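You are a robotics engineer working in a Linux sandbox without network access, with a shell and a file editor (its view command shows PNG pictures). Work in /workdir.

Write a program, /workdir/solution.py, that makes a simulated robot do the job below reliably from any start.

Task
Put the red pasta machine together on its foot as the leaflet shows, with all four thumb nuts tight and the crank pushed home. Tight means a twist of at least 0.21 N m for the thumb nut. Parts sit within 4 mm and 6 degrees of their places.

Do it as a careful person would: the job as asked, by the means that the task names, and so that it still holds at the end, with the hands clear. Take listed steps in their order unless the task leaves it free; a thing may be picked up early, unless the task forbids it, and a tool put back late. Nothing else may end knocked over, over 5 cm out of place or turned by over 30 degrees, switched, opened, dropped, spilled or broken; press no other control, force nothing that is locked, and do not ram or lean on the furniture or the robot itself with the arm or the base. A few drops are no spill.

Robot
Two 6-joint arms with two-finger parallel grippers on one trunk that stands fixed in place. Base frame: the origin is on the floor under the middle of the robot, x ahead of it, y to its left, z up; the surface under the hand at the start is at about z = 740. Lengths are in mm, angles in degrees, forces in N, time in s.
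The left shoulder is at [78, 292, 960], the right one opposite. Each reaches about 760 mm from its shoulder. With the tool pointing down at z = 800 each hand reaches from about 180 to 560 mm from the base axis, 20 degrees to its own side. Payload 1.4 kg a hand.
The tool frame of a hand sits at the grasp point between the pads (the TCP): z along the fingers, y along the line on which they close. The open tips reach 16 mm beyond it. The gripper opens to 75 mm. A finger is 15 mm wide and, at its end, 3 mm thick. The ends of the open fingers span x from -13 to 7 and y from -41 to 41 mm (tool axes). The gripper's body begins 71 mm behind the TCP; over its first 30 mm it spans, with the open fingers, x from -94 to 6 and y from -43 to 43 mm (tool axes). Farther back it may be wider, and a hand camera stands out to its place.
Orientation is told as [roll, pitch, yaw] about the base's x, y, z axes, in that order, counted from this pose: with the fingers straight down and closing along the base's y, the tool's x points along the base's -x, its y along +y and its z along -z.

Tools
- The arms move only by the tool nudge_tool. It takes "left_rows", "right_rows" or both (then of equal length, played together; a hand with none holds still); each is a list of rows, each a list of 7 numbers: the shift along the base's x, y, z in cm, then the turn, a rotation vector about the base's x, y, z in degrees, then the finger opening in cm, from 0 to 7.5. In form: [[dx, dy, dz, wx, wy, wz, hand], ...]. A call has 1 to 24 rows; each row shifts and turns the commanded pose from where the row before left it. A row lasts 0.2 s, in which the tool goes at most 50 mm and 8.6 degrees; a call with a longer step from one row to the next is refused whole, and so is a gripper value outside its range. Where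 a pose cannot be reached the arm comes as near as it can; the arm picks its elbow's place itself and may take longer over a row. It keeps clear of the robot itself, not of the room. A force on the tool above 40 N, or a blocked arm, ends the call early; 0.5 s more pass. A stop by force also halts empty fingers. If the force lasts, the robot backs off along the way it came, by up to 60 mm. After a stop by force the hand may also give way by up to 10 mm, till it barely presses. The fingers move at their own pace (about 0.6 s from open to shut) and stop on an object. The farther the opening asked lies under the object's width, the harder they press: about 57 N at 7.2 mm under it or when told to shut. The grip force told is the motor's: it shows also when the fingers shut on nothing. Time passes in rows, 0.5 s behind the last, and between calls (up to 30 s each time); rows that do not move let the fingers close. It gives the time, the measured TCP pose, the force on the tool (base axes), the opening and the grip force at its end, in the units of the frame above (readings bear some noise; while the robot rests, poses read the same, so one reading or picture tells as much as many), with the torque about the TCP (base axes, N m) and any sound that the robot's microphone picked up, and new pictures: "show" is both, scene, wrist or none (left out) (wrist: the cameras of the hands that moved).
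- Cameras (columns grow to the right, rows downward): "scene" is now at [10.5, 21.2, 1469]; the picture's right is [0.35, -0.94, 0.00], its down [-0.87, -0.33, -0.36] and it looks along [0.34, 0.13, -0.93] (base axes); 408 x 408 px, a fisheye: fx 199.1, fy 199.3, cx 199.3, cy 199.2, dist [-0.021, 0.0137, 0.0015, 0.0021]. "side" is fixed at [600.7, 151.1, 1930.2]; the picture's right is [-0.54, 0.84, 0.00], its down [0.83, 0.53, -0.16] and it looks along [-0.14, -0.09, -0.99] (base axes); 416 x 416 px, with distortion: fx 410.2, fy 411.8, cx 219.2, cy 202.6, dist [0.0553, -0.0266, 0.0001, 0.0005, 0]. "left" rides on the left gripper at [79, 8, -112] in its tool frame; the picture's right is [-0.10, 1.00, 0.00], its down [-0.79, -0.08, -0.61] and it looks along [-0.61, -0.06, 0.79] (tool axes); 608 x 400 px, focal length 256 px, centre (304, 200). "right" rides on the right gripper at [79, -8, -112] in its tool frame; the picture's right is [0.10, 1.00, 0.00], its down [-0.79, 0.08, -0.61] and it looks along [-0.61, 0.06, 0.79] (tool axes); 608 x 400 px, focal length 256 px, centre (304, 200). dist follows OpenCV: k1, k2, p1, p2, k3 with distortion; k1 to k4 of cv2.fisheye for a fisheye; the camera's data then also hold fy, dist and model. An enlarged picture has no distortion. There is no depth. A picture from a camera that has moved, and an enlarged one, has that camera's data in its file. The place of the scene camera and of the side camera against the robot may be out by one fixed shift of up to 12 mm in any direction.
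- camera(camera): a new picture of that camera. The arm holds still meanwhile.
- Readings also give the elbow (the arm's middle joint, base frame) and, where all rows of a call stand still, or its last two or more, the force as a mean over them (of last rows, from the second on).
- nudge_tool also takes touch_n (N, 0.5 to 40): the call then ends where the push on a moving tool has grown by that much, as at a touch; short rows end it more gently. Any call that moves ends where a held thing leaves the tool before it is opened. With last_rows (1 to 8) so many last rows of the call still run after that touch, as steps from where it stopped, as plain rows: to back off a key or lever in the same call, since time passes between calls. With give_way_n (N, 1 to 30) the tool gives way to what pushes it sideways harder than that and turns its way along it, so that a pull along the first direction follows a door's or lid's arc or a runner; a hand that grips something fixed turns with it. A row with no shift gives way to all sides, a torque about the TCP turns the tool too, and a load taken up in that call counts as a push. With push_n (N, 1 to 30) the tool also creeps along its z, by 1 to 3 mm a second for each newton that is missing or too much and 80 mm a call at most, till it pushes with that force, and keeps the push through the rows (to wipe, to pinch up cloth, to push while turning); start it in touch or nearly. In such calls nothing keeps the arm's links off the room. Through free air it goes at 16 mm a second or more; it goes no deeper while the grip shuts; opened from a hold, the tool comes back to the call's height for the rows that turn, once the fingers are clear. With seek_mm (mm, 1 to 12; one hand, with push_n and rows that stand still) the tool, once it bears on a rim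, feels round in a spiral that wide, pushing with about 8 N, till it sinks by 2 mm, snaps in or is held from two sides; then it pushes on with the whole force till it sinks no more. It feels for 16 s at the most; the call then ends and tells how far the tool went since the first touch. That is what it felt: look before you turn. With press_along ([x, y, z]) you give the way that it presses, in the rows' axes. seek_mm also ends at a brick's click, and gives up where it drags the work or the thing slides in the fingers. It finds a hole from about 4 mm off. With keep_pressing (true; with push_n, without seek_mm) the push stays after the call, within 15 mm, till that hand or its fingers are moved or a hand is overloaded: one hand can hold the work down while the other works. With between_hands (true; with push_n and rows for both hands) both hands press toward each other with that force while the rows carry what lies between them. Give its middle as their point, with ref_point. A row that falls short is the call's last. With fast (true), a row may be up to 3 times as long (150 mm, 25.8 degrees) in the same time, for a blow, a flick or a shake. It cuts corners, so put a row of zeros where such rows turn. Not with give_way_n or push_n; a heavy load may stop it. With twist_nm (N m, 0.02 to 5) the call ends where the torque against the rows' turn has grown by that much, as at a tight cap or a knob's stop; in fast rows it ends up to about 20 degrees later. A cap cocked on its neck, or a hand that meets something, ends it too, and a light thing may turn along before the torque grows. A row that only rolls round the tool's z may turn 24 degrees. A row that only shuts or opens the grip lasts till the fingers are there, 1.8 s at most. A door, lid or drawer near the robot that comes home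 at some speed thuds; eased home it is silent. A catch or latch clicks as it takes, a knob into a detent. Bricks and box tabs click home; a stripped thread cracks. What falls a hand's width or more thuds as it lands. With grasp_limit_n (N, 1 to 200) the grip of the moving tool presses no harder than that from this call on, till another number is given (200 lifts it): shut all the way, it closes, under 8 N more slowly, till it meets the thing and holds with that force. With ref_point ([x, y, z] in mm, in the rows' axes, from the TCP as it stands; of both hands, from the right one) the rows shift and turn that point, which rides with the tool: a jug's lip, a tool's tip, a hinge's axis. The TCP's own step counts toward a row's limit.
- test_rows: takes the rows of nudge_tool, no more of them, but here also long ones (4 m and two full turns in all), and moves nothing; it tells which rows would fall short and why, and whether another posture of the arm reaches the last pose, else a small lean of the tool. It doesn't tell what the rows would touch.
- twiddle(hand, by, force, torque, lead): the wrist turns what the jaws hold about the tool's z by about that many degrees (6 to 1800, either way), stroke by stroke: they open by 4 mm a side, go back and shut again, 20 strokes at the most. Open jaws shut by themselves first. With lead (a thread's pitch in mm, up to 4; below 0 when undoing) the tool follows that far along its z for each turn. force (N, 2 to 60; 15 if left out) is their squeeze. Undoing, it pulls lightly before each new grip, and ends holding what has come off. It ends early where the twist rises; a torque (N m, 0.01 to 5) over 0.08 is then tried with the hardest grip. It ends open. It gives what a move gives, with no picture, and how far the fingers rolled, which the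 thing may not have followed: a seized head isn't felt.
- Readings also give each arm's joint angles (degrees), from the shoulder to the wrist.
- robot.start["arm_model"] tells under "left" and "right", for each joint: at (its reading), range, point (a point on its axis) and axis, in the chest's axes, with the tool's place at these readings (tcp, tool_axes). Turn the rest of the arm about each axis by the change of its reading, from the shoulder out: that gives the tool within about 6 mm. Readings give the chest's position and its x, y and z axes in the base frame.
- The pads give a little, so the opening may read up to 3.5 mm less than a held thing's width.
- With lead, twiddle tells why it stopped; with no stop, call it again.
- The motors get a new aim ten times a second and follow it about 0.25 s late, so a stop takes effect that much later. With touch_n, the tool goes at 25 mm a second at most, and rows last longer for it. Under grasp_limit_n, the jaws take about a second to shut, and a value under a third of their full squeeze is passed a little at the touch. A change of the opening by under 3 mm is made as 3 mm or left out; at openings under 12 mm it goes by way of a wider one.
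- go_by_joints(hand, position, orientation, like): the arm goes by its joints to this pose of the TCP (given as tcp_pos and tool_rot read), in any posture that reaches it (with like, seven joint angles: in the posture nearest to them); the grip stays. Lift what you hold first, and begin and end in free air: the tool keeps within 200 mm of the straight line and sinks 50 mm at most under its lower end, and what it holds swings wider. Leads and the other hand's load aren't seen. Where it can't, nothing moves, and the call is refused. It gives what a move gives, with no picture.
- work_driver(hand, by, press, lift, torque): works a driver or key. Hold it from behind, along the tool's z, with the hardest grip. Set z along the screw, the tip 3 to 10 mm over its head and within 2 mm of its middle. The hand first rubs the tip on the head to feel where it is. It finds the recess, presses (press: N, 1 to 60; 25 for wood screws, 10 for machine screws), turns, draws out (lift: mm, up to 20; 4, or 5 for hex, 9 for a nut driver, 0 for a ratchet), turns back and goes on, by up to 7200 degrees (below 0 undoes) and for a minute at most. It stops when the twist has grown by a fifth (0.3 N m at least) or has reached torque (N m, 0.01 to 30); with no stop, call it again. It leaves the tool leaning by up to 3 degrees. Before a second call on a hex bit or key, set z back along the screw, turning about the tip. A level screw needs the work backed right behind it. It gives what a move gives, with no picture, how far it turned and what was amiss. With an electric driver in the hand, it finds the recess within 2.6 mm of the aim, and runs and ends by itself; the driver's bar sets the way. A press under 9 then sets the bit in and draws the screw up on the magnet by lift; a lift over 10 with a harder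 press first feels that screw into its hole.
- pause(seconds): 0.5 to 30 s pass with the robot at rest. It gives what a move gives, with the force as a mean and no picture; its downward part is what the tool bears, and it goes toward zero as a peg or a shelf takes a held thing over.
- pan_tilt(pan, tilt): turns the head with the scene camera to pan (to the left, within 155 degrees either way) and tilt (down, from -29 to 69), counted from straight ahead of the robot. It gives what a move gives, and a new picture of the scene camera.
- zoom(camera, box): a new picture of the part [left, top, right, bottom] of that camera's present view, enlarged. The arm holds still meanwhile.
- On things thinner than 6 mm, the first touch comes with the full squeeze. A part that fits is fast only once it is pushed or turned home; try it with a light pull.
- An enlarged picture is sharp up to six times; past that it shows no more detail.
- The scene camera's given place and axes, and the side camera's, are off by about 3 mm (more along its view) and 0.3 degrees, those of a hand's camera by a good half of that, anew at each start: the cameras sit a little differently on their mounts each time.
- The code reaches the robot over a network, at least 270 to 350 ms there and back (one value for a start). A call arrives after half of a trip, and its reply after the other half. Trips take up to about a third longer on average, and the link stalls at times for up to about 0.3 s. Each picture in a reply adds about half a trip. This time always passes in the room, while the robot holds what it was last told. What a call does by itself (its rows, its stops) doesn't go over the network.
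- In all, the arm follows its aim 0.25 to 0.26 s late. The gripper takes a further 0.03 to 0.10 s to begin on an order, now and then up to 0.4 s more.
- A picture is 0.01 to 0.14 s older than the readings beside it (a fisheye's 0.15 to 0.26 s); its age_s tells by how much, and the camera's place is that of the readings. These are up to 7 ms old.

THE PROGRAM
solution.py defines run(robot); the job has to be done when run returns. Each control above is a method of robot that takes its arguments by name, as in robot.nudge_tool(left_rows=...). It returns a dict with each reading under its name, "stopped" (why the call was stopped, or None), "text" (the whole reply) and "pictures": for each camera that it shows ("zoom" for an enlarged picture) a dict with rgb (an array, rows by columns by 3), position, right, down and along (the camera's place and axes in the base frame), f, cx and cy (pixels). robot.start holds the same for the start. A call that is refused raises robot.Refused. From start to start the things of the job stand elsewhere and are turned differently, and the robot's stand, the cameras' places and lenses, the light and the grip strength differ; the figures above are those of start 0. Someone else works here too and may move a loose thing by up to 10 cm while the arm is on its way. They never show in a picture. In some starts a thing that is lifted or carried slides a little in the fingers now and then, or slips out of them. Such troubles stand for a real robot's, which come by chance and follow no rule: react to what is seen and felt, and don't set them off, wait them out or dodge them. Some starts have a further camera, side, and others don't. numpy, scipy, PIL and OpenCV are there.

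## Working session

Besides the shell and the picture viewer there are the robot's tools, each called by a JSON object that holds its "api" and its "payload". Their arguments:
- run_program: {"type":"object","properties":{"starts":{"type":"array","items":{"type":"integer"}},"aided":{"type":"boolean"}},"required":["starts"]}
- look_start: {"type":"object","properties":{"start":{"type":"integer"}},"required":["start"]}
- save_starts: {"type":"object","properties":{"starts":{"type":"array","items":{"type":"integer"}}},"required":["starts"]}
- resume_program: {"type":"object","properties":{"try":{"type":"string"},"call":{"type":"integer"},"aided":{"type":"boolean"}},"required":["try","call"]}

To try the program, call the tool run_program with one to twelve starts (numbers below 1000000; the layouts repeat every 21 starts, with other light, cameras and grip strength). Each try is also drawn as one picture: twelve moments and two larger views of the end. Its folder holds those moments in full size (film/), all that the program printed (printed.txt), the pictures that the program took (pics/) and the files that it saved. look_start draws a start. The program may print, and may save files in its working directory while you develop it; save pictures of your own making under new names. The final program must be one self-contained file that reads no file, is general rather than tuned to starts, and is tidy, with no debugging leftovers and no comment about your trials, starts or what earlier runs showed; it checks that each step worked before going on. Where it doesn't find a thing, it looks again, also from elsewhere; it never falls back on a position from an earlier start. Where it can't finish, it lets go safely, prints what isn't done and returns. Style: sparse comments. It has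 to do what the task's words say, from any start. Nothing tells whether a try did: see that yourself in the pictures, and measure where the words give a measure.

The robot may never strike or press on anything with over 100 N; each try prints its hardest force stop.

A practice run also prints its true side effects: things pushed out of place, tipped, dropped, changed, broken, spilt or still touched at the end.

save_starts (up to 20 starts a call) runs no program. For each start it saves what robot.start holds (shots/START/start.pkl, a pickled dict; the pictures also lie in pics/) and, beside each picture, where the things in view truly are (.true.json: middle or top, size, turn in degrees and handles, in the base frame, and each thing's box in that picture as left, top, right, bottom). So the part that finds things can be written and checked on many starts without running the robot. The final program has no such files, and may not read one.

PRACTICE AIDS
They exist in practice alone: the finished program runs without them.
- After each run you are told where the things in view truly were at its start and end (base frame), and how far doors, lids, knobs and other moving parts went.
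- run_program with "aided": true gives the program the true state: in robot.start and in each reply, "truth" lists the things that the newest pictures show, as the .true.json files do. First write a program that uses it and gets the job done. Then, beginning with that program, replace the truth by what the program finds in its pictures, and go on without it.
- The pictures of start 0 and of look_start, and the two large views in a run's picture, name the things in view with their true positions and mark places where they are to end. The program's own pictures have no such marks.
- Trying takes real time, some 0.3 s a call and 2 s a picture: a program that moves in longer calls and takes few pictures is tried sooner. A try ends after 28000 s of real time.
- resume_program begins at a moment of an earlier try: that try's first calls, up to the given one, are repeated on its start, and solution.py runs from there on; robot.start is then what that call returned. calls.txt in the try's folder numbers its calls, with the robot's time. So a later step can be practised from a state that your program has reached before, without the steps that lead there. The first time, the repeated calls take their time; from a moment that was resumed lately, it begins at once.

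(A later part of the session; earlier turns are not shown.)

```bash
cd /workdir; cat src/a_math.py src/b_shapes.py src/c_parts.py
```

```text
"""Puts the red pasta machine together as the leaflet shows (mm, degrees, N)."""
import itertools

import cv2
import numpy as np
from scipy.sparse.csgraph import dijkstra
from scipy.spatial import ConvexHull
from scipy.spatial.transform import Rotation

cv2.setNumThreads(1)
norm = np.linalg.norm
EYE = np.eye(3)
UP = np.array([0.0, 0.0, 1.0])
TABLE_Z = 740.0


# ---------------------------------------------------------------- poses

def rot(vector):
    return cv2.Rodrigues(np.radians(np.asarray(vector, float)))[0]


def rotvec(matrix):
    return np.degrees(Rotation.from_matrix(matrix[:3, :3]).as_rotvec())


def rx(a):
    return rot((a, 0, 0))


def ry(a):
    return rot((0, a, 0))


def rz(a):
    return rot((0, 0, a))


def pose(turn=EYE, place=(0, 0, 0)):
    m = np.eye(4)
    m[:3, :3], m[:3, 3] = turn, place
    return m


def inv(m):
    return pose(m[:3, :3].T, -m[:3, :3].T @ m[:3, 3])


def apply(m, points):
    return np.asarray(points, float) @ m[:3, :3].T + m[:3, 3]


def shifted(m, by):
    return pose(m[:3, :3], m[:3, 3] + by)


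def nudged(m, twist, about=None):
    """m shifted by twist[:3] and turned by twist[3:] about a point (its own origin if none is given)."""
    about = m[:3, 3] if about is None else about
    turn = rot(twist[3:])
    return pose(turn @ m[:3, :3], about + turn @ (m[:3, 3] - about) + twist[:3])


def offset(a, b):
    """The twist that takes pose b to pose a."""
    return np.r_[a[:3, 3] - b[:3, 3], rotvec(a[:3, :3] @ b[:3, :3].T)]


def twist_at(motion, point):
    return np.r_[apply(motion, point) - point, rotvec(motion)]


def skew(v):
    return np.array([[0, -v[2], v[1]], [v[2], 0, -v[0]], [-v[1], v[0], 0]])


def lever(arm):
    """Maps a twist about a point to the same motion told at the end of arm."""
    m = np.eye(6)
    m[:3, 3:] = -np.radians(skew(arm))
    return m


def spread(turn, *sigmas):
    """Covariance of a twist from sigmas along the columns of turn."""
    m = np.kron(np.eye(2), turn[:3, :3])
    return m @ np.diag(np.square(sigmas)) @ m.T


def unit(v):
    return v / (norm(v, axis=-1, keepdims=True) + 1e-12)


def yaw_of(m):
    return np.degrees(np.arctan2(m[1, 0] - m[0, 1], m[0, 0] + m[1, 1]))


def angle(a, b):
    return np.degrees(np.arccos(np.clip(np.dot(unit(a), unit(b)), -1, 1)))


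# ---------------------------------------------------------------- shapes

GREEN, RED, BRASS, BLUE, BLACK, WOOD, PALE, ANY = range(8)


class Piece:
    """A convex solid of one material."""

    def __init__(self, points, material):
        hull = ConvexHull(np.asarray(points, float))
        _, first, face = np.unique(hull.equations.round(4) + 0.0, axis=0, return_index=True, return_inverse=True)
        self.normals, self.levels = hull.equations[first, :3], -hull.equations[first, 3]
        self.corners, self.material = hull.points[hull.vertices], material
        self.low, self.high = self.corners.min(0), self.corners.max(0)
        self.edges = [(*hull.points[np.delete(hull.simplices[i], k)], self.normals[face[i]], self.normals[face[j]])
                      for i, near in enumerate(hull.neighbors) for k, j in enumerate(near)
                      if i < j and face[i] != face[j]]

    def distance(self, points):
        outside = norm(np.maximum(self.low - points, points - self.high).clip(0), axis=-1)
        return np.maximum((points @ self.normals.T - self.levels).max(-1), np.where(outside > 0, outside, -np.inf))


def box(x, y, z, material):
    return Piece(list(itertools.product(x, y, z)), material)


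def prism(outline, span, axis, material):
    return Piece([np.insert(np.array(p, float), axis, s) for p in outline for s in span], material)


def ring(centre, radius, axis, sides=20):
    a = (np.arange(sides) + 0.5) * 2 * np.pi / sides
    return np.insert(radius * np.c_[np.cos(a), np.sin(a)], axis, 0, 1) + centre


def lathe(centre, profile, axis, material, sides=20):
    return Piece(np.vstack([ring(centre + EYE[axis] * at, r, axis, sides) for at, r in profile]), material)


def loop(points, normal, closed=True):
    """A line drawn on a face: the rim of a hole, a pocket or a slot."""
    points = np.asarray(points, float)
    ends = zip(points, np.roll(points, -1, 0)) if closed else zip(points, points[1:])
    return [(a, b, np.array(normal, float), np.array(normal, float)) for a, b in ends]


class Shape:
    """Convex pieces with points sampled along their outer edges."""

    def __init__(self, pieces, lines=(), step=2.5):
        self.pieces = pieces
        corners = np.vstack([p.corners for p in pieces])
        self.low, self.high = corners.min(0), corners.max(0)
        self.middle, self.radius = (self.low + self.high) / 2, norm(self.high - self.low) / 2
        self.corners, self.materials = corners, np.unique([p.material for p in pieces])
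        rows = []
        for drawn, edges in [(0, p.edges) for p in pieces] + [(1, lines)]:
            for a, b, n1, n2 in edges:
                n = int(np.ceil(norm(b - a) / step))
                rows += [np.r_[a + (b - a) * (i + 0.5) / n, unit(b - a), n1, n2, drawn, norm(b - a) / n]
                         for i in range(n)]
        rows = np.array(rows)
        at, tangent, n1, drawn = rows[:, :3], rows[:, 3:6], rows[:, 6:9], rows[:, 12] > 0
        around = np.radians(np.arange(16) * 22.5 + 11.25)[:, None, None]
        probes = at + 0.15 * (n1 * np.cos(around) + np.cross(tangent, n1) * np.sin(around))
        filled = (self.distance(probes) < 0).sum(0)
        self.crease = drawn | (filled > 8) | (np.sum(n1 * rows[:, 9:12], 1) < 0.85)
        keep = drawn | (filled < 15) & ((filled != 8) | ~self.crease)
        rows, self.crease = rows[keep], self.crease[keep]
        self.at, self.tangent, self.n1, self.n2 = (rows[:, i:i + 3] for i in (0, 3, 6, 9))
        self.length = rows[:, 13]

    def distance(self, points):
        return np.min([p.distance(points) for p in self.pieces], 0)

    def cast(self, origin, rays):
        """How far each ray runs till it meets the shape, and the material there."""
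        depth, material = np.full(len(rays), np.inf), np.full(len(rays), ANY)
        rays = np.where(np.abs(rays) < 1e-9, 1e-9, rays)
        for p in self.pieces:
            a, b = (p.low - origin) / rays, (p.high - origin) / rays
            near = np.flatnonzero(np.minimum(a, b).max(1).clip(0) <= np.maximum(a, b).min(1))
            if len(near):
                slope = rays[near] @ p.normals.T
                t = (p.levels - p.normals @ origin) / np.where(np.abs(slope) < 1e-12, 1e-12, slope)
                enter, leave = np.where(slope < 0, t, 0).max(1), np.where(slope >= 0, t, np.inf).min(1)
                hit = (enter < leave) & (enter < depth[near])
                depth[near[hit]], material[near[hit]] = enter[hit], p.material
        return depth, material



# ---------------------------------------------------------------- the machine

STUD_X, STUD_Y, STUD_TOP = 43.0, 87.0, 105.0
FRAME_TOP, YOKE_TOP, ROLLER_X, FOOT_HEIGHT = 62.0, 94.0, 13.5, 48.0
BOTH = (-1, 1)


def foot_shape():
    pieces = [box((-60, 60), (-102, 102), (-8, 0), PALE), box((-85, 85), (-105, 105), (-FOOT_HEIGHT, -8), WOOD)]
    for a in BOTH:
        pieces.append(box((a * 27, a * 30.7), (-55.4, 55.4), (0, 4), PALE))
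        for b in BOTH:
            stud = [(0, 2.85), (STUD_TOP - 1.2, 2.85), (STUD_TOP, 1.7)]
            pieces += [lathe((a * STUD_X, b * STUD_Y, 0), stud, 2, PALE),
                       lathe((a * 73.3, b * 80, 0), [(-8, 3.9), (-5.4, 3.9)], 2, PALE)]
    return Shape(pieces)


def frame_shape(boss_radius, boss_material):
    lines = loop(ring((0, 23, 30), 5.4, 1), (0, 1, 0)) if boss_material == PALE else []
    for s in BOTH:
        a, b, c, d = s * 1.4, s * 25.6, s * 10.75, s * 16.25
        rim = [(c, -11), (c, -7.6), (a, -7.6), (a, 7.6), (b, 7.6), (b, -7.6), (d, -7.6), (d, -11)]
        lines += loop([(*p, FRAME_TOP) for p in rim], UP, False) + loop(ring((s * STUD_X, 0, FRAME_TOP), 3.6, 2), UP)
        lines += loop([(c, -11, FRAME_TOP), (c, -11, 34), (d, -11, 34), (d, -11, FRAME_TOP)], (0, -1, 0), False)
    return Shape([box((-55, 55), (-11, 11), (0, FRAME_TOP), RED),
                  lathe((0, 0, 30), [(11, boss_radius), (23, boss_radius)], 1, boss_material)], lines)


def yoke_shape():
    pieces = [box((-55, 55), (-11, 11), (21, 31.8), RED), lathe((0, 0, 0), [(31.8, 3), (38, 3), (41, 1.6)], 2, PALE)]
    pieces += [box((s * 26.7, s * 55), (-11, 11), (0, 21), RED) for s in BOTH]
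    return Shape(pieces, [e for s in BOTH for e in loop(ring((s * STUD_X, 0, 31.8), 3.6, 2), UP)])


def bearing_shape():
    pieces = [box((-11.5, 11.5), (-7, 7), (0, 11.2), BRASS)]
    for s in BOTH:
        prong = [(5.55, 11.2), (11.5, 11.2), (11.5, 30), (7.55, 30), (5.55, 26.8)]
        for outline in (prong, [(5.55, 11.2), (5.55, 14.5), (2.2, 11.2)]):
            pieces.append(prism([(s * x, z) for x, z in outline], (-7, 7), 1, BRASS))
    return Shape(pieces, step=1.2)


def hopper_shape():
    pieces, lines = [], []
    for s in BOTH:
        pieces += [prism([(s * 15.9, 0), (s * 13.25, 0), (s * 25.65, 34.4), (s * 28.3, 34.4)], (-67.8, 67.8), 1, PALE),
                   prism([(15.9, 0), (-15.9, 0), (-28.3, 34.4), (28.3, 34.4)], (s * 67.8, s * 71), 1, PALE),
                   box((-9.9, 9.9), (s * 71, s * 96.8), (0, 3.6), PALE)]
        lines += loop(ring((0, s * STUD_Y, 3.6), 3.85, 2), UP)
    return Shape(pieces, lines)


def crank_shape():
    return Shape([lathe((0, 0, 0), [(0, 4), (20.4, 4), (21.4, 3)], 1, PALE),
                  lathe((0, 0, 0), [(-14, 9), (-13, 10), (-1, 10), (0, 9)], 1, PALE),
                  box((-5.6, 5.6), (-9.9, -5.2), (-63, -8), PALE),
                  lathe((0, 0, -58.4), [(-9.9, 6.6), (-12.9, 9.6), (-59.6, 9.6), (-64.6, 5.6)], 1, WOOD)], step=1.5)


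def rack_shape():
    cleats = [box((x + a * gap, x + a * (gap + 4)), (b * 44, b * 56), (8, 12.5), WOOD)
              for x, gap in ((71.3, 2.6), (34, 2.6), (-13.6, 12), (-66.4, 12)) for a in BOTH for b in BOTH]
    return Shape([box((-90, 90), (-100, 100), (0, 8), WOOD)] + cleats, step=4)


SHAPES = {
    'leaflet': Shape([prism([(0, 0), (152, 264), (156, 264), (156, 0)], (-211.5, 211.5), 1, PALE)], step=6),
    'rack': rack_shape(),
    'foot': foot_shape(),
    'dial frame': frame_shape(16, BLACK),
    'crank frame': frame_shape(11, PALE),
    'chute': Shape([prism([(-26, 0), (26, 0), (26, 35.5), (-26, 10)], (-74.5, 74.5), 1, PALE)]),
    'scraper': Shape([box((-2, 2), (-83, 83), (0, 11.2), BLUE), box((-2, 2), (-73, 73), (11.2, 15), BLUE)], step=1.5),
    'bearing': bearing_shape(),
    'roller': Shape([lathe((0, 0, 0), [(-h, r), (h, r)], 1, PALE, 32) for h, r in ((74, 12.5), (93, 4.9))]),
    'yoke': yoke_shape(),
    'nut': Shape([lathe((0, 0, 0), [(4.7, 14), (17, 14)], 2, BLACK, 12), lathe((0, 0, 0), [(0, 8), (4.7, 8)], 2, BRASS)],
                 loop(ring((0, 0, 17), 3.3, 2), UP), step=1.2),
    'hopper': hopper_shape(),
    'crank': crank_shape(),
}


# ---------------------------------------------------------------- the gripper

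# Along a finger: z, the x of its sloping edge, and how far its inner and outer face lie from the pad's plane.
FINGER = np.array([(16, -6, 0, 2.8), (-5, -25, 0.7, 7.3), (-38, -65, 1.9, 18.5), (-64, -94, 2.8, 28)])
FINGER_EDGE = 6.0
FINGERS = {s: Shape([Piece([(x, s * y, z) for z, far, *faces in pair for x in (FINGER_EDGE, far) for y in faces], BLACK)
                     for pair in zip(FINGER, FINGER[1:])], step=1.5) for s in BOTH}
TRUNK = Shape([box((-110, 112), (-460, 460), (820, 900), BLACK), box((-50, 50), (-50, 50), (900, 1550), BLACK)], step=200)
RAIL = Shape([box((-94, 7), (-46, 46), (-90, -62), BLACK)], step=20)


class Thing:
    def __init__(self, kind, place):
        self.become(kind, place)
        self.fitted, self.like_dial, self.moves, self.failures = False, 0.0, 0, []

    def become(self, kind, place):
        self.kind, self.place, self.shape = kind, place, SHAPES[kind]

    def body(self):
        return self.shape, self.place

    def shunned(self, arm, grips):
        """An extra cost for grips like those that have failed."""
        return sum(4.0 * (hand is arm) * (norm(grips[:, :3, 3] - grip[:3, 3], axis=1) < 10)
                   * (grips[:, :3, 2] @ grip[:3, 2] > 0.96) for hand, grip in self.failures)

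    def middle(self):
        return apply(self.place, self.shape.middle)
```

```bash
cd /workdir; cat src/d_arm.py src/e_view.py
```

```text
# ---------------------------------------------------------------- kinematics

SIDES = {'left': 1, 'right': -1}
DOWN = np.diag([-1.0, 1.0, -1.0])
TOOL = pose(DOWN, (-44, 0, -166.3))
JOINT_LOW = np.array([-148.0, -88, 22, -87, 3, -118])
JOINT_HIGH = np.array([173.0, 118, 174, 87, 177, 118])
STIFFNESS = np.radians([80.0, 80, 80, 10, 10, 10])
LINK_WEIGHTS = [(1, (0, 0, 132), 13.7), (2, (122, 0, 55), 9.8), (3, (0, 0, -40), 4.4), (4, (0, 0, 0), 3.9),
                (6, (-30, 0, -110), 6.9)]


def hinge(axis, degrees, at):
    a = np.radians(degrees)
    i, j = (axis + 1) % 3, (axis + 2) % 3
    m = np.tile(pose(EYE, at), np.shape(a) + (1, 1))
    m[..., i, i] = m[..., j, j] = np.cos(a)
    m[..., j, i], m[..., i, j] = np.sin(a), -np.sin(a)
    return m


def chain(side, q):
    """The frames of the six links and of the tool, for one posture or an array of them."""
    q = np.moveaxis(np.asarray(q, float), -1, 0)
    steps = [hinge(2, -side * q[0], (60, 300 * side, 960)), hinge(1, q[1], (20, 0, 0)), hinge(1, q[2] - 90, (0, 0, 264)),
             hinge(1, q[3] - 90, (245, 0, 60)), hinge(0, side * (q[4] - 90), (0, 0, -74)),
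             hinge(2, side * q[5], (0, 0, 0)), TOOL]
    return list(itertools.accumulate(steps, np.matmul))


def solve(side, tool):
    """Joint angles for one tool pose or an array of them; nan out of reach."""
    flange = tool @ inv(TOOL)
    x, y, z = np.moveaxis(flange[..., :3, 3] - (60, 300 * side, 960), -1, 0)
    heading = np.degrees(np.arctan2(y, x))
    m = hinge(2, -heading, (0, 0, 0)) @ flange
    pitch = np.arctan2(m[..., 0, 2], m[..., 2, 2])
    roll, yaw = np.arcsin(np.clip(-m[..., 1, 2], -1, 1)), np.arctan2(m[..., 1, 0], m[..., 1, 1])
    out, up = np.hypot(x, y) - 20 + 74 * np.sin(pitch), z + 74 * np.cos(pitch)
    upper, fore = 264, np.hypot(245, 60)
    with np.errstate(invalid='ignore'):
        bend = np.arccos((out ** 2 + up ** 2 - upper ** 2 - fore ** 2) / (2 * upper * fore))
    shoulder = np.arctan2(out, up) - np.arctan2(fore * np.sin(bend), upper + fore * np.cos(bend))
    elbow = bend + np.arctan2(60, 245)
    return np.stack([-side * heading, *np.degrees([shoulder, elbow, pitch + np.pi - shoulder - elbow]),
                     90 + side * np.degrees(roll), side * np.degrees(yaw)], -1)


def jacobian(side, q, point):
    """The twist of a point that rides with the tool, per degree of each joint."""
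    links = chain(side, q)
    axes = np.array([m[:3, k] * s for m, k, s in zip(links, (2, 1, 1, 1, 0, 2), (-side, 1, 1, 1, side, side))])
    return np.c_[np.radians(np.cross(axes, point - np.array([m[:3, 3] for m in links[:6]]))), axes].T


def torques(side, q, point, wrench):
    return np.degrees(jacobian(side, q, point)[:3].T @ wrench[:3]) / 1000 + jacobian(side, q, point)[3:].T @ wrench[3:]


def slack(q):
    """How many degrees the nearest joint has left; negative out of reach."""
    return np.nan_to_num(np.minimum(q - JOINT_LOW, JOINT_HIGH - q).min(-1), nan=-99)


def picture_place(picture):
    u, _, v = np.linalg.svd(np.array([picture['right'], picture['down'], picture['along']], float).T)
    return pose(u @ v, picture['position'])


# ---------------------------------------------------------------- an arm

class Trouble(Exception):
    """A step did not work out."""


class Slipped(Trouble):
    """A part has left the hand."""


class Arm:
    """Moves one arm against its friction and keeps track of how far its readings are from the truth."""

    # The error holds: joint offsets, shift of the base, twist of the camera, passing joint errors (play and flex).
    ERROR_SIGMAS = np.r_[1.5, 2.5, 2.5, 2.5, 1.5, 1.5, 8, 8, 5, 2, 2, 2, 0.25, 0.25, 0.25, [0.15] * 6]
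    LEAST_STEP = np.array([0.06, 0.15, 0.35, 0.1, 0.06, 0.08])
    STEP_NOISE = np.array([0.08, 0.2, 0.45, 0.14, 0.08, 0.1])

    def __init__(self, robot, name):
        self.robot, self.name, self.side = robot, name, SIDES[name]
        self.error, self.error_cov = np.zeros(21), np.diag(self.ERROR_SIGMAS ** 2)
        self.command = self.read_tool(robot.start)
        self.lens = View(robot.start['pictures'][name], picture_place(robot.start['pictures'][name]))
        self.mount = inv(self.command) @ self.lens.place
        self.q = solve(self.side, self.command)
        self.width = self.opening = min(75.0, robot.start[name + '_gripper_width'])
        self.bias, self.extra_band = np.array([0, -0.2, -0.15, -0.1, 0, 0]), np.zeros(6)
        self.pulse_leads = {way: np.zeros(6) for way in BOTH}
        self.held = self.in_hand = None
        self.weight, self.force, self.parked, self.heard = 0.0, np.zeros(3), False, ''

    def read_tool(self, reply):
        turn = Rotation.from_euler('xyz', reply[self.name + '_tool_rot'], degrees=True).as_matrix()
        return pose(turn @ DOWN, reply[self.name + '_tcp_pos'])

    def links(self, q=None, error=None):
        q, error = self.q if q is None else q, self.error if error is None else error
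        shift = pose(EYE, error[6:9])
        return [shift @ m for m in chain(self.side, q + error[:6] + error[15:])]

    def tool(self, q=None):
        return self.links(q)[6]

    def camera(self, q=None, error=None):
        error = self.error if error is None else error
        return self.links(q, error)[6] @ nudged(self.mount, error[9:15])

    def joints(self, tool):
        return solve(self.side, pose(EYE, -self.error[6:9]) @ tool) - self.error[:6] - self.error[15:]

    def jacobian(self, point, q=None):
        q = self.q if q is None else q
        return jacobian(self.side, q + self.error[:6], point - self.error[6:9])

    def note_joints(self, q):
        moved = np.abs(q - self.q)
        fade = np.r_[np.ones(15), np.exp(-moved.max() / 25) * np.ones(6)]
        noise = np.r_[np.zeros(15), 0.15 ** 2 * (1 - fade[15:] ** 2) + 0.1 ** 2 * np.minimum(moved / 0.5, 1) + 0.02 ** 2]
        self.error = self.error * fade
        self.error_cov = self.error_cov * np.outer(fade, fade) + np.diag(noise)
        self.q = q
        self.carry()

    def note_picture(self, picture):
        q = solve(self.side, picture_place(picture) @ inv(self.mount))
        if np.isfinite(q).all():
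            self.note_joints(q)

    def carry(self):
        if self.held:
            self.held.place = self.tool() @ self.in_hand

    def sensitivity(self, place_of, point):
        """How each part of the error moves a point that rides with place_of(error)."""
        now = place_of(self.error)
        return lever(point - now[:3, 3]) @ np.array([offset(place_of(self.error + 0.01 * e), now) / 0.01 for e in np.eye(21)]).T

    def doubt(self, point):
        """The covariance of the camera's place, told at a point."""
        slope = self.sensitivity(lambda error: self.camera(error=error), point)
        return slope @ self.error_cov @ slope.T

    def learn(self, place_of, seen, point, information, floor=(0.3, 0.1)):
        """Takes in that place_of(error) was measured as seen; information holds for a twist about point."""
        information = np.linalg.solve(np.eye(6) + information * np.repeat(floor, 3) ** 2, information)
        prior = self.error
        for _ in range(3):
            slope, motion = self.sensitivity(place_of, point), seen @ inv(place_of(self.error))
            gain = self.error_cov @ slope.T @ np.linalg.solve(information @ slope @ self.error_cov @ slope.T + np.eye(6), information)
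            self.error = prior + gain @ (twist_at(motion, point) + slope @ (self.error - prior))
        self.error_cov = self.error_cov - gain @ slope @ self.error_cov
        self.error_cov = (self.error_cov + self.error_cov.T) / 2
        self.carry()

    def band(self, q):
        """How far a joint's aim has to lead before it moves."""
        links = chain(self.side, q)
        load = sum(w * norm((apply(links[k], at) - links[1][:3, 3])[:2]) for k, at, w in LINK_WEIGHTS) / 1000
        return np.array([0.45, 0.17 * (load + 0.3 * self.weight), 1.0, 1.3, 1.02, 0.97]) + self.extra_band

    def rest_aim(self, q, wrench=None, point=(0, 0, 0)):
        """The aim that holds the arm and its load at q, exerting a wrench (N, N m) at a point of the tool."""
        tool = chain(self.side, q)[6]
        lead = 0 if wrench is None else torques(self.side, q, apply(tool, point), wrench)
        if self.held:
            middle = apply(tool @ self.in_hand, self.held.shape.middle)
            lead = lead + torques(self.side, q, middle, np.r_[self.weight * UP, 0, 0, 0])
        return q + self.bias + lead / STIFFNESS

    def send(self, aims, openings=None, **options):
        """Plays joint aims, one a row, cut into rows that the robot takes."""
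        rows, ends, last, pace = [], [], self.command, 3 if options.get('fast') else 1
        for i, aim in enumerate(aims):
            self.opening = float(np.clip(self.opening if openings is None else openings[i], 0, 75))
            step = offset(chain(self.side, np.clip(aim, JOINT_LOW, JOINT_HIGH))[6], last)
            count = int(max(norm(step[:3]) / 49, norm(step[3:]) / 8.4) / pace) + 1
            for _ in range(count):
                last = nudged(last, step / count)
                rows.append([*map(float, step / count / (10, 10, 10, 1, 1, 1)), self.opening / 10])
                ends.append(last)
        self.parked, self.heard = False, ''
        for i in range(0, len(rows), 24):
            reply = self.robot.nudge_tool(**{self.name + '_rows': rows[i:i + 24]}, **options)
            self.take(reply, ends[i:i + 24][-1])
            self.heard += reply['text']
            if reply['stopped'] and 'twist_nm' in options:
                return True
            if reply['stopped']:
                raise (Slipped if 'left the tool' in reply['stopped'] else Trouble)(reply['stopped'])
            if 'out of reach' in reply['text']:
                self.reset_command()
                raise Trouble('out of reach')

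    def take(self, reply, command):
        tool = self.read_tool(reply)
        self.command = tool if reply['stopped'] else command
        self.width, self.force = reply[self.name + '_gripper_width'], np.array(reply[self.name + '_contact_force'])
        self.torque = np.array(reply[self.name + '_wrist_torque'])  # DEBUG
        q = solve(self.side, tool)
        self.note_joints(q if np.isfinite(q).all() else np.delete(reply[self.name + '_joint angles'], 2))

    def reset_command(self):
        """Rows are relative, so after one has fallen short the command is set anew by an absolute move."""
        q = np.clip(self.q, JOINT_LOW + 1, JOINT_HIGH - 1)
        self.command = chain(self.side, q)[6]
        angles = Rotation.from_matrix(self.command[:3, :3] @ DOWN).as_euler('xyz', degrees=True)
        try:
            self.take(self.robot.go_by_joints(hand=self.name, position=self.command[:3, 3].tolist(), orientation=angles.tolist(),
                                              like=np.insert(q, 2, 0).tolist()), self.command)
        except self.robot.Refused:
            pass

    def leads(self, path, least):
        """For each waypoint, the way that each joint is being driven: -1, 0 or 1."""
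        reached, way, ways = self.q.copy(), np.zeros(6), []
        for i, q in enumerate(path):
            ahead = path[min(i + 2, len(path) - 1)] - reached
            turning = (np.abs(ahead) > least) & (np.sign(ahead) == np.sign(q - reached))
            way = np.where(turning, np.sign(ahead), way)
            reached = np.where((q - reached) * way > 0, q, reached)
            ways.append(way)
        return np.array(ways)

    def follow(self, path, opening=None, free=True):
        """Runs through joint waypoints, one a row. In free air it learns from where the joints come to rest."""
        start, ways = self.q, self.leads(path, self.LEAST_STEP)
        aims = [self.rest_aim(q) + way * self.band(q) for q, way in zip(path, ways)]
        aims += aims[-1:] * 2 + [self.rest_aim(path[-1])]
        self.send(aims, None if opening is None else [opening] * len(aims))
        if free:
            short = np.clip(path[-1] - self.q, -1.2, 1.2)
            driven = (ways[-1] != 0) & ((np.abs(self.q - start) > 0.25) | (short * ways[-1] > 0.3))
            self.bias = np.clip(self.bias + 0.25 * short * driven, -1.2, 1.2)
            self.extra_band = np.clip(self.extra_band + 0.1 * short * ways[-1] * driven, -0.5, 1.2)

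    def stride(self, path, opening, lead=0.0, **options):
        """Sets the fingers, then runs briskly through joint waypoints."""
        aims = [self.rest_aim(q) + way * self.band(q) for q, way in zip(path, self.leads(path, self.LEAST_STEP))]
        aims = [self.rest_aim(self.q)] * 2 + aims[:-1] + [aims[-1] + lead] * 2 + [self.rest_aim(path[-1])]
        self.send(aims, [opening] * len(aims), fast=True, **options)

    def pressing(self, path, wrenches, point):
        """The aims for joint waypoints in contact. Small moves are left to the shoulder and to the wrenches."""
        shoulder = np.arange(6) == 1
        ways = self.leads(path, np.where(shoulder, 0.15, 0.8))
        ways *= shoulder | (np.abs(np.diff([self.q, *path], axis=0)) > 0.03)
        return [self.rest_aim(q, w, point) + way * self.band(q) for q, w, way in zip(path, wrenches, ways)]

    def press(self, path, wrenches, point):
        aims = self.pressing(path, wrenches, point)
        self.send(aims + aims[-1:] + [self.rest_aim(path[-1])])

    def pulse(self, step, free=True):
        """Steps some joints a little, while their friction holds the others."""
        start, way = self.q, np.sign(step)
        rest = self.rest_aim(start + step)
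        self.send([rest + way * self.band(start) + sum((way == w) * self.pulse_leads[w] for w in BOTH)] * 3 + [rest])
        short = np.clip(start + step - self.q, -1, 1) + 0.15 * way * (np.abs(self.q - start) < 0.05)
        log('     pulse', step, 'got', self.q - start)  # DEBUG
        for w in BOTH if free else ():
            self.pulse_leads[w] = np.clip(self.pulse_leads[w] + 0.75 * short * (way == w), -1.5, 1.5)

    def correction(self, goal, point, weights, later=()):
        """The joint steps that best take the tool to a goal at a point, and the weighted miss without them.

        The joints named in later make their step afterwards, till the tool is there."""
        miss, slope = weights @ twist_at(goal @ inv(self.tool()), point), weights @ self.jacobian(point)
        noise, options = norm(slope, axis=0) * self.STEP_NOISE, []
        noise[list(later)] = 0
        for used in itertools.product(*[(True,) if j in later else (False, True) for j in range(6)]):
            used = np.array(used)
            part = slope * used
            step = np.linalg.solve(part.T @ part + np.diag(0.05 * noise ** 2 + 1e-6), part.T @ miss)
            options.append((np.hypot(norm(miss - part @ step), norm(noise[used] * np.hypot(1, step[used] / 2))), step * used))
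        return min(options, key=lambda o: o[0])[1], options[0][0]

    def trim(self, goal, point, weights, pulses=3):
        for _ in range(pulses):
            step, miss = self.correction(goal, point, weights)
            if miss < 1 or not step.any():
                break
            self.pulse(step)

    def sweep(self, a, b, stride=40.0):
        """Joint waypoints from a to b, at most a stride apart at the tool."""
        tools = chain(self.side, np.linspace(a, b, 9))[6]
        steps = np.array([offset(m, n) for m, n in zip(tools[1:], tools)])
        count = int(8 * max(norm(steps[:, :3], axis=1).max(), 5.5 * norm(steps[:, 3:], axis=1).max()) / stride) + 1
        return list(np.linspace(a, b, count + 1)[1:])

    def line(self, goal, stride=15.0, start=None):
        """Joint waypoints along the straight line to a tool pose."""
        start = self.tool() if start is None else start
        step = offset(goal, start)
        count = int(max(norm(step[:3]), 4 * norm(step[3:])) / stride) + 1
        path = self.joints(np.array([nudged(start, step * (i + 1) / count) for i in range(count)]))
        if slack(path).min() < -1:
            raise Trouble('out of reach')
        return list(path)

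    def grip(self, opening, force=200):
        self.send([self.rest_aim(self.q)] * 2, [opening] * 2, grasp_limit_n=force)

    def gripper(self, tool=None, width=None):
        tool, width = self.tool() if tool is None else tool, self.width if width is None else width
        return [(FINGERS[s], tool @ pose(EYE, (0, s * width / 2, 0))) for s in BOTH] + [(RAIL, tool)]


# ---------------------------------------------------------------- pictures

# Per material: log(R/G), log(B/G) and log brightness against the table's, each with its spread.
COLOURS = {GREEN: (0.01, 0.05, -0.01, 0.06, -0.15, 0.3), RED: (1.05, 0.25, -0.03, 0.1, -0.9, 0.45),
           BRASS: (0.3, 0.12, -0.65, 0.18, -0.3, 0.35), BLUE: (-0.25, 0.15, 0.55, 0.15, -0.6, 0.4),
           BLACK: (0.15, 0.06, 0.09, 0.06, -1.1, 0.3), WOOD: (0.4, 0.07, -0.2, 0.1, -0.15, 0.4),
           PALE: (0.15, 0.05, 0.07, 0.05, 0.3, 0.35)}


def to_pixels(picture, points):
    """Where points of the base frame lie in a picture as the robot gives it."""
    local = apply(inv(picture_place(picture)), points)
    off = norm(local[..., :2], axis=-1, keepdims=True) + 1e-9
    tangent = off / local[..., 2:]
    if picture.get('model') == 'fisheye':
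        theta = np.arctan2(off, local[..., 2:])
        tangent = theta * np.polyval(np.r_[picture['dist'][::-1], 1], theta ** 2)
    return (picture['cx'], picture['cy']) + picture['f'] * tangent * local[..., :2] / off


def stitched(whole, tiles, f=1000):
    """One picture from enlarged parts of another, each brought to its exposure."""
    corners = np.array([(np.array(c) - (t['cx'], t['cy'])) / t['f'] for t in tiles for c in (0, t['rgb'].shape[1::-1])])
    low = corners.min(0)
    size = tuple(((corners.max(0) - low) * f).astype(int))
    total = np.zeros((*size[::-1], 4), np.float32)
    for tile in tiles:
        view = View(tile, picture_place(whole))
        grid = np.mgrid[8:view.size[0]:12, 8:view.size[1]:12].reshape(2, -1).T
        at = to_pixels(whole, view.eye + 500 * view.rays(grid)).astype(int).clip(0, np.array(whole['rgb'].shape[1::-1]) - 1)
        gain = np.median((whole['rgb'][at[:, 1], at[:, 0]] + 1.0) / (view.rgb[grid[:, 1], grid[:, 0]] + 1.0), 0)
        weight = np.outer(*[np.minimum(np.arange(n), np.arange(n)[::-1]).clip(0, 20) ** 2 for n in view.size[::-1]])
        k = f / view.f
        total += cv2.warpAffine(np.float32(np.dstack([view.rgb * gain * weight[..., None], weight])),
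                                np.c_[np.eye(2) * k, -view.centre * k - low * f - 0.5], size)
    rgb = (total[..., :3] / (total[..., 3:] + 1e-6)).clip(0, 255).astype(np.uint8)
    return {'rgb': rgb, 'f': f, 'cx': -low[0] * f, 'cy': -low[1] * f}


def depth_along(bodies, origin, rays):
    """How far each ray runs till it meets one of the bodies."""
    depth = np.full(len(rays), np.inf)
    for shape, place in bodies:
        to = apply(place, shape.middle) - origin
        near = np.flatnonzero(to @ to - (rays @ to).clip(0) ** 2 < shape.radius ** 2)
        if len(near):
            depth[near] = np.minimum(depth[near], shape.cast(apply(inv(place), origin), rays[near] @ place[:3, :3])[0])
    return depth


class Fit:
    def __init__(self, motion, centre, information, quality, count):
        self.motion, self.centre, self.information, self.quality, self.count = motion, centre, information, quality, count
        self.twist = twist_at(motion, centre)


class View:
    """A picture without distortion and the place it was taken from."""

    def __init__(self, picture, place):
        self.place, self.f, self.rgb = place, picture['f'], picture['rgb']
        self.centre, self.size = np.array([picture['cx'], picture['cy']]) - 0.5, np.array(self.rgb.shape[1::-1])
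        self.tone = cv2.GaussianBlur(np.sqrt(self.rgb.astype(np.float32) / 255), (0, 0), 0.7)
        self.like = self.hidden = None

    @property
    def eye(self):
        return self.place[:3, 3]

    def pixels(self, points):
        local = (points - self.eye) @ self.place[:3, :3]
        return self.f * local[..., :2] / local[..., 2:].clip(5) + self.centre

    def rays(self, pixels):
        return unit(np.insert((np.asarray(pixels) - self.centre) / self.f, 2, 1, -1)) @ self.place[:3, :3].T

    def ground(self, pixels, z=TABLE_Z):
        rays = self.rays(pixels)
        return self.eye + rays * (z - self.eye[2]) / np.minimum(rays[..., 2:], -0.02)

    def inside(self, pixels, margin=3):
        return ((pixels > margin) & (pixels < self.size - 1 - margin)).all(-1)

    def scale(self, point):
        return self.f / max((point - self.eye) @ self.place[:3, 2], 20)

    def edges(self, bodies, screens=()):
        """The points on the bodies' edges that can be seen: place, pixel, normal in the picture and length in pixels."""
        found = []
        for shape, place in bodies:
            to = apply(inv(place), self.eye) - shape.at
            a, b = np.sum(to * shape.n1, 1) > 0, np.sum(to * shape.n2, 1) > 0
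            i = np.where(shape.crease, a | b, a != b)
            found.append(np.c_[apply(place, shape.at[i]), (shape.tangent * shape.length[:, None])[i] @ place[:3, :3].T])
        points, spans = np.hsplit(np.vstack(found), 2)
        pixels = self.pixels(points)
        along = self.pixels(points + spans) - pixels
        i = np.flatnonzero(self.inside(pixels) & (norm(along, axis=1) > 0.1))
        to = points[i] - self.eye
        i = i[depth_along([*bodies, *screens], self.eye, unit(to)) > norm(to, axis=1) - 0.6]
        return points[i], pixels[i], unit(along[i])[:, ::-1] * (1, -1), norm(along[i], axis=1)

    def steps_near(self, pixels, normals, reach):
        """The three strongest steps in colour across each edge point: how far off, and how sure."""
        across, tangents = np.arange(-reach - 1, reach + 2)[:, None], normals[:, None, ::-1] * (-1, 1)
        colour = 0
        for k in (-1.5, 0, 1.5):
            at = (pixels[:, None] + normals[:, None] * across + k * tangents).astype(np.float32)
            colour = colour + cv2.remap(self.tone, at, None, cv2.INTER_LINEAR, borderMode=cv2.BORDER_REPLICATE) / 3
        g = norm(colour[:, 2:] - colour[:, :-2], axis=2)
        tops = np.where((g[:, 1:-1] > g[:, 2:]) & (g[:, 1:-1] >= g[:, :-2]), g[:, 1:-1], 0)
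        j = np.argsort(-tops, 1)[:, :3]
        a, b, c, top = (np.take_along_axis(m, j + k, 1) for m, k in ((g, 0), (g, 1), (g, 2), (tops, 0)))
        return j + 1 - reach + np.clip(0.5 * (a - c) / (a - 2 * b + c - 1e-9), -0.5, 0.5), top ** 2 / (top ** 2 + 0.03 ** 2)

    def fit(self, bodies, covariance, screens=(), start=np.eye(4), reaches=(12, 7, 4, 4)):
        """The rigid motion that lays the bodies' edges on the picture's; covariance holds about the first one's middle."""
        centre = apply(bodies[0][1], bodies[0][0].middle)
        prior, motion = np.linalg.inv(covariance), start
        for reach in reaches:
            points, pixels, normals, lengths = self.edges([(s, motion @ p) for s, p in bodies], screens)
            if len(points) < 6:
                return Fit(motion, centre, np.zeros((6, 6)), 0.0, 0)
            off, sure = self.steps_near(pixels, normals, reach)
            local, pivot = apply(inv(self.place), points), apply(motion, centre)
            slope = np.c_[normals, -np.sum(normals * local[:, :2], 1) / local[:, 2]] * self.f / local[:, 2:]
            slope = slope @ self.place[:3, :3].T
            slope = np.c_[slope, np.radians(np.cross(points - pivot, slope))]
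            so_far, step = np.r_[pivot - centre, rotvec(motion)], np.zeros(6)
            share = np.minimum(lengths / 8, 1)
            for sigma in np.geomspace(reach / 2, max(0.8, reach / 6), 6):
                weights = sure * np.exp(-0.5 * ((off - (slope @ step)[:, None]) / sigma) ** 2)
                weights /= weights.sum(1, keepdims=True) + 0.1
                information = slope.T @ (slope * (weights.sum(1) * share)[:, None]) / sigma ** 2
                pull = slope.T @ (np.sum(weights * off, 1) * share) / sigma ** 2
                step = np.linalg.solve(information + prior, pull - prior @ so_far)
            motion = nudged(motion, step, pivot)
        return Fit(motion, centre, information, np.average(weights.sum(1), weights=lengths), lengths.sum())

    def classify(self):
        """Works out, per material, how well each pixel shows it: from -1 to 1."""
        blank = self.rgb.max(2) == 0
        self.hidden = blank.astype(np.uint8)
        if self.like:
            return self
        logs = np.log(cv2.GaussianBlur(self.rgb.astype(np.float32), (0, 0), 0.8) + 4)
        features = [logs[..., 0] - logs[..., 1], logs[..., 2] - logs[..., 1], logs[..., 1]]
        red, blue, light = few = np.array([f[::5, ::5].ravel() for f in features])
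        green = few[:, (red < 0.02) & (2 * red + blue < -0.15) & (blue < 0.1) & (light > 3.6)]
        table = np.median(green, 1) if green.shape[1] > 200 else np.float32((-0.12, -0.13, 4.5))
        odds = {}
        for material, numbers in COLOURS.items():
            off = sum(((f - (t + m)) / s) ** 2 for f, t, m, s in zip(features, table, numbers[::2], numbers[1::2]))
            odds[material] = (1 + off / 8) ** -5 / float(np.prod(numbers[1::2]))
        half = sum(odds.values()) / 2
        self.like = {material: np.where(blank, 0, p / half - 1) for material, p in odds.items()}
        return self

    def paint(self, canvas, body, value=None, k=1.0, shift=0.0):
        """Draws a body in its materials' numbers, or in one value."""
        shape, place = body
        eye = apply(inv(place), self.eye)
        for piece in sorted(shape.pieces, key=lambda p: -norm((p.low + p.high) / 2 - eye)):
            outline = np.int32((self.pixels(apply(place, piece.corners)) * k + shift).clip(-3e4, 3e4) * 16)
            cv2.fillConvexPoly(canvas, cv2.convexHull(outline), piece.material if value is None else value, cv2.LINE_8, 4)

    def hide(self, bodies):
        """What these bodies cover tells nothing about anything else."""
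        canvas = np.zeros_like(self.hidden)
        for body in bodies:
            self.paint(canvas, body, 1)
        self.hidden |= cv2.dilate(canvas, np.ones((3, 3), np.uint8))

    def match(self, shape, places, reach):
        """Slides the shape's colours over the picture by up to reach mm, from each of the places.

        Gives per place the area that agrees (mm2), its share of the part in view, that part's share and the shift."""
        middle = apply(places[0], shape.middle)
        scale, at = self.scale(middle), self.pixels(middle)
        k = min(1.0, 70 / (shape.radius * scale))
        spans = [np.abs(self.pixels(apply(p, shape.corners)) - at).max() for p in places[::len(places) // 6 + 1]]
        half, slide = min(int(max(spans) * k * 1.15) + 3, 250), int(reach * scale * k)
        warp, size = np.c_[np.eye(2) * k, half + slide - at * k], (2 * (half + slide) + 1,) * 2
        seen = 1 - cv2.warpAffine(self.hidden, warp, size, flags=cv2.INTER_NEAREST, borderValue=1)
        window = np.dstack([cv2.warpAffine(self.like[m], warp, size) * seen - 0.08 * (1 - seen) for m in shape.materials])
        results = []
        for place in places:
            canvas = np.full((6 * half + 3,) * 2, ANY, np.uint8)
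            self.paint(canvas, (shape, place), None, 3 * k, 3 * (half - at * k) + 1)
            canvas = canvas[1::3, 1::3]
            template = np.float32(canvas[..., None] == shape.materials)
            _, best, _, (x, y) = cv2.minMaxLoc(cv2.matchTemplate(np.float32(window), template, cv2.TM_CCORR))
            shown, whole = np.sum(seen[y:y + 2 * half + 1, x:x + 2 * half + 1][canvas != ANY]) + 1, template.sum() + 1
            results.append((best / (k * scale) ** 2, (best + 0.08 * (whole - shown)) / shown, shown / whole,
                            (np.array([x, y]) - slide) / k))
        return results

    def locate(self, shape, place, reach, depths, yaws):
        """Where the shape's colours fit best, up to reach mm across the view from a place."""
        centre = apply(place, shape.middle)
        ray = unit(centre - self.eye)
        places = [nudged(place, np.r_[ray * far, UP * yaw], centre) for far in depths for yaw in yaws]
        (*_, shift), best = max(zip(self.match(shape, places, reach), places), key=lambda r: r[0][0] * (1 + r[0][1]))
        return shifted(best, (self.rays(self.pixels(centre) + shift) - ray) * norm(centre - self.eye))
```

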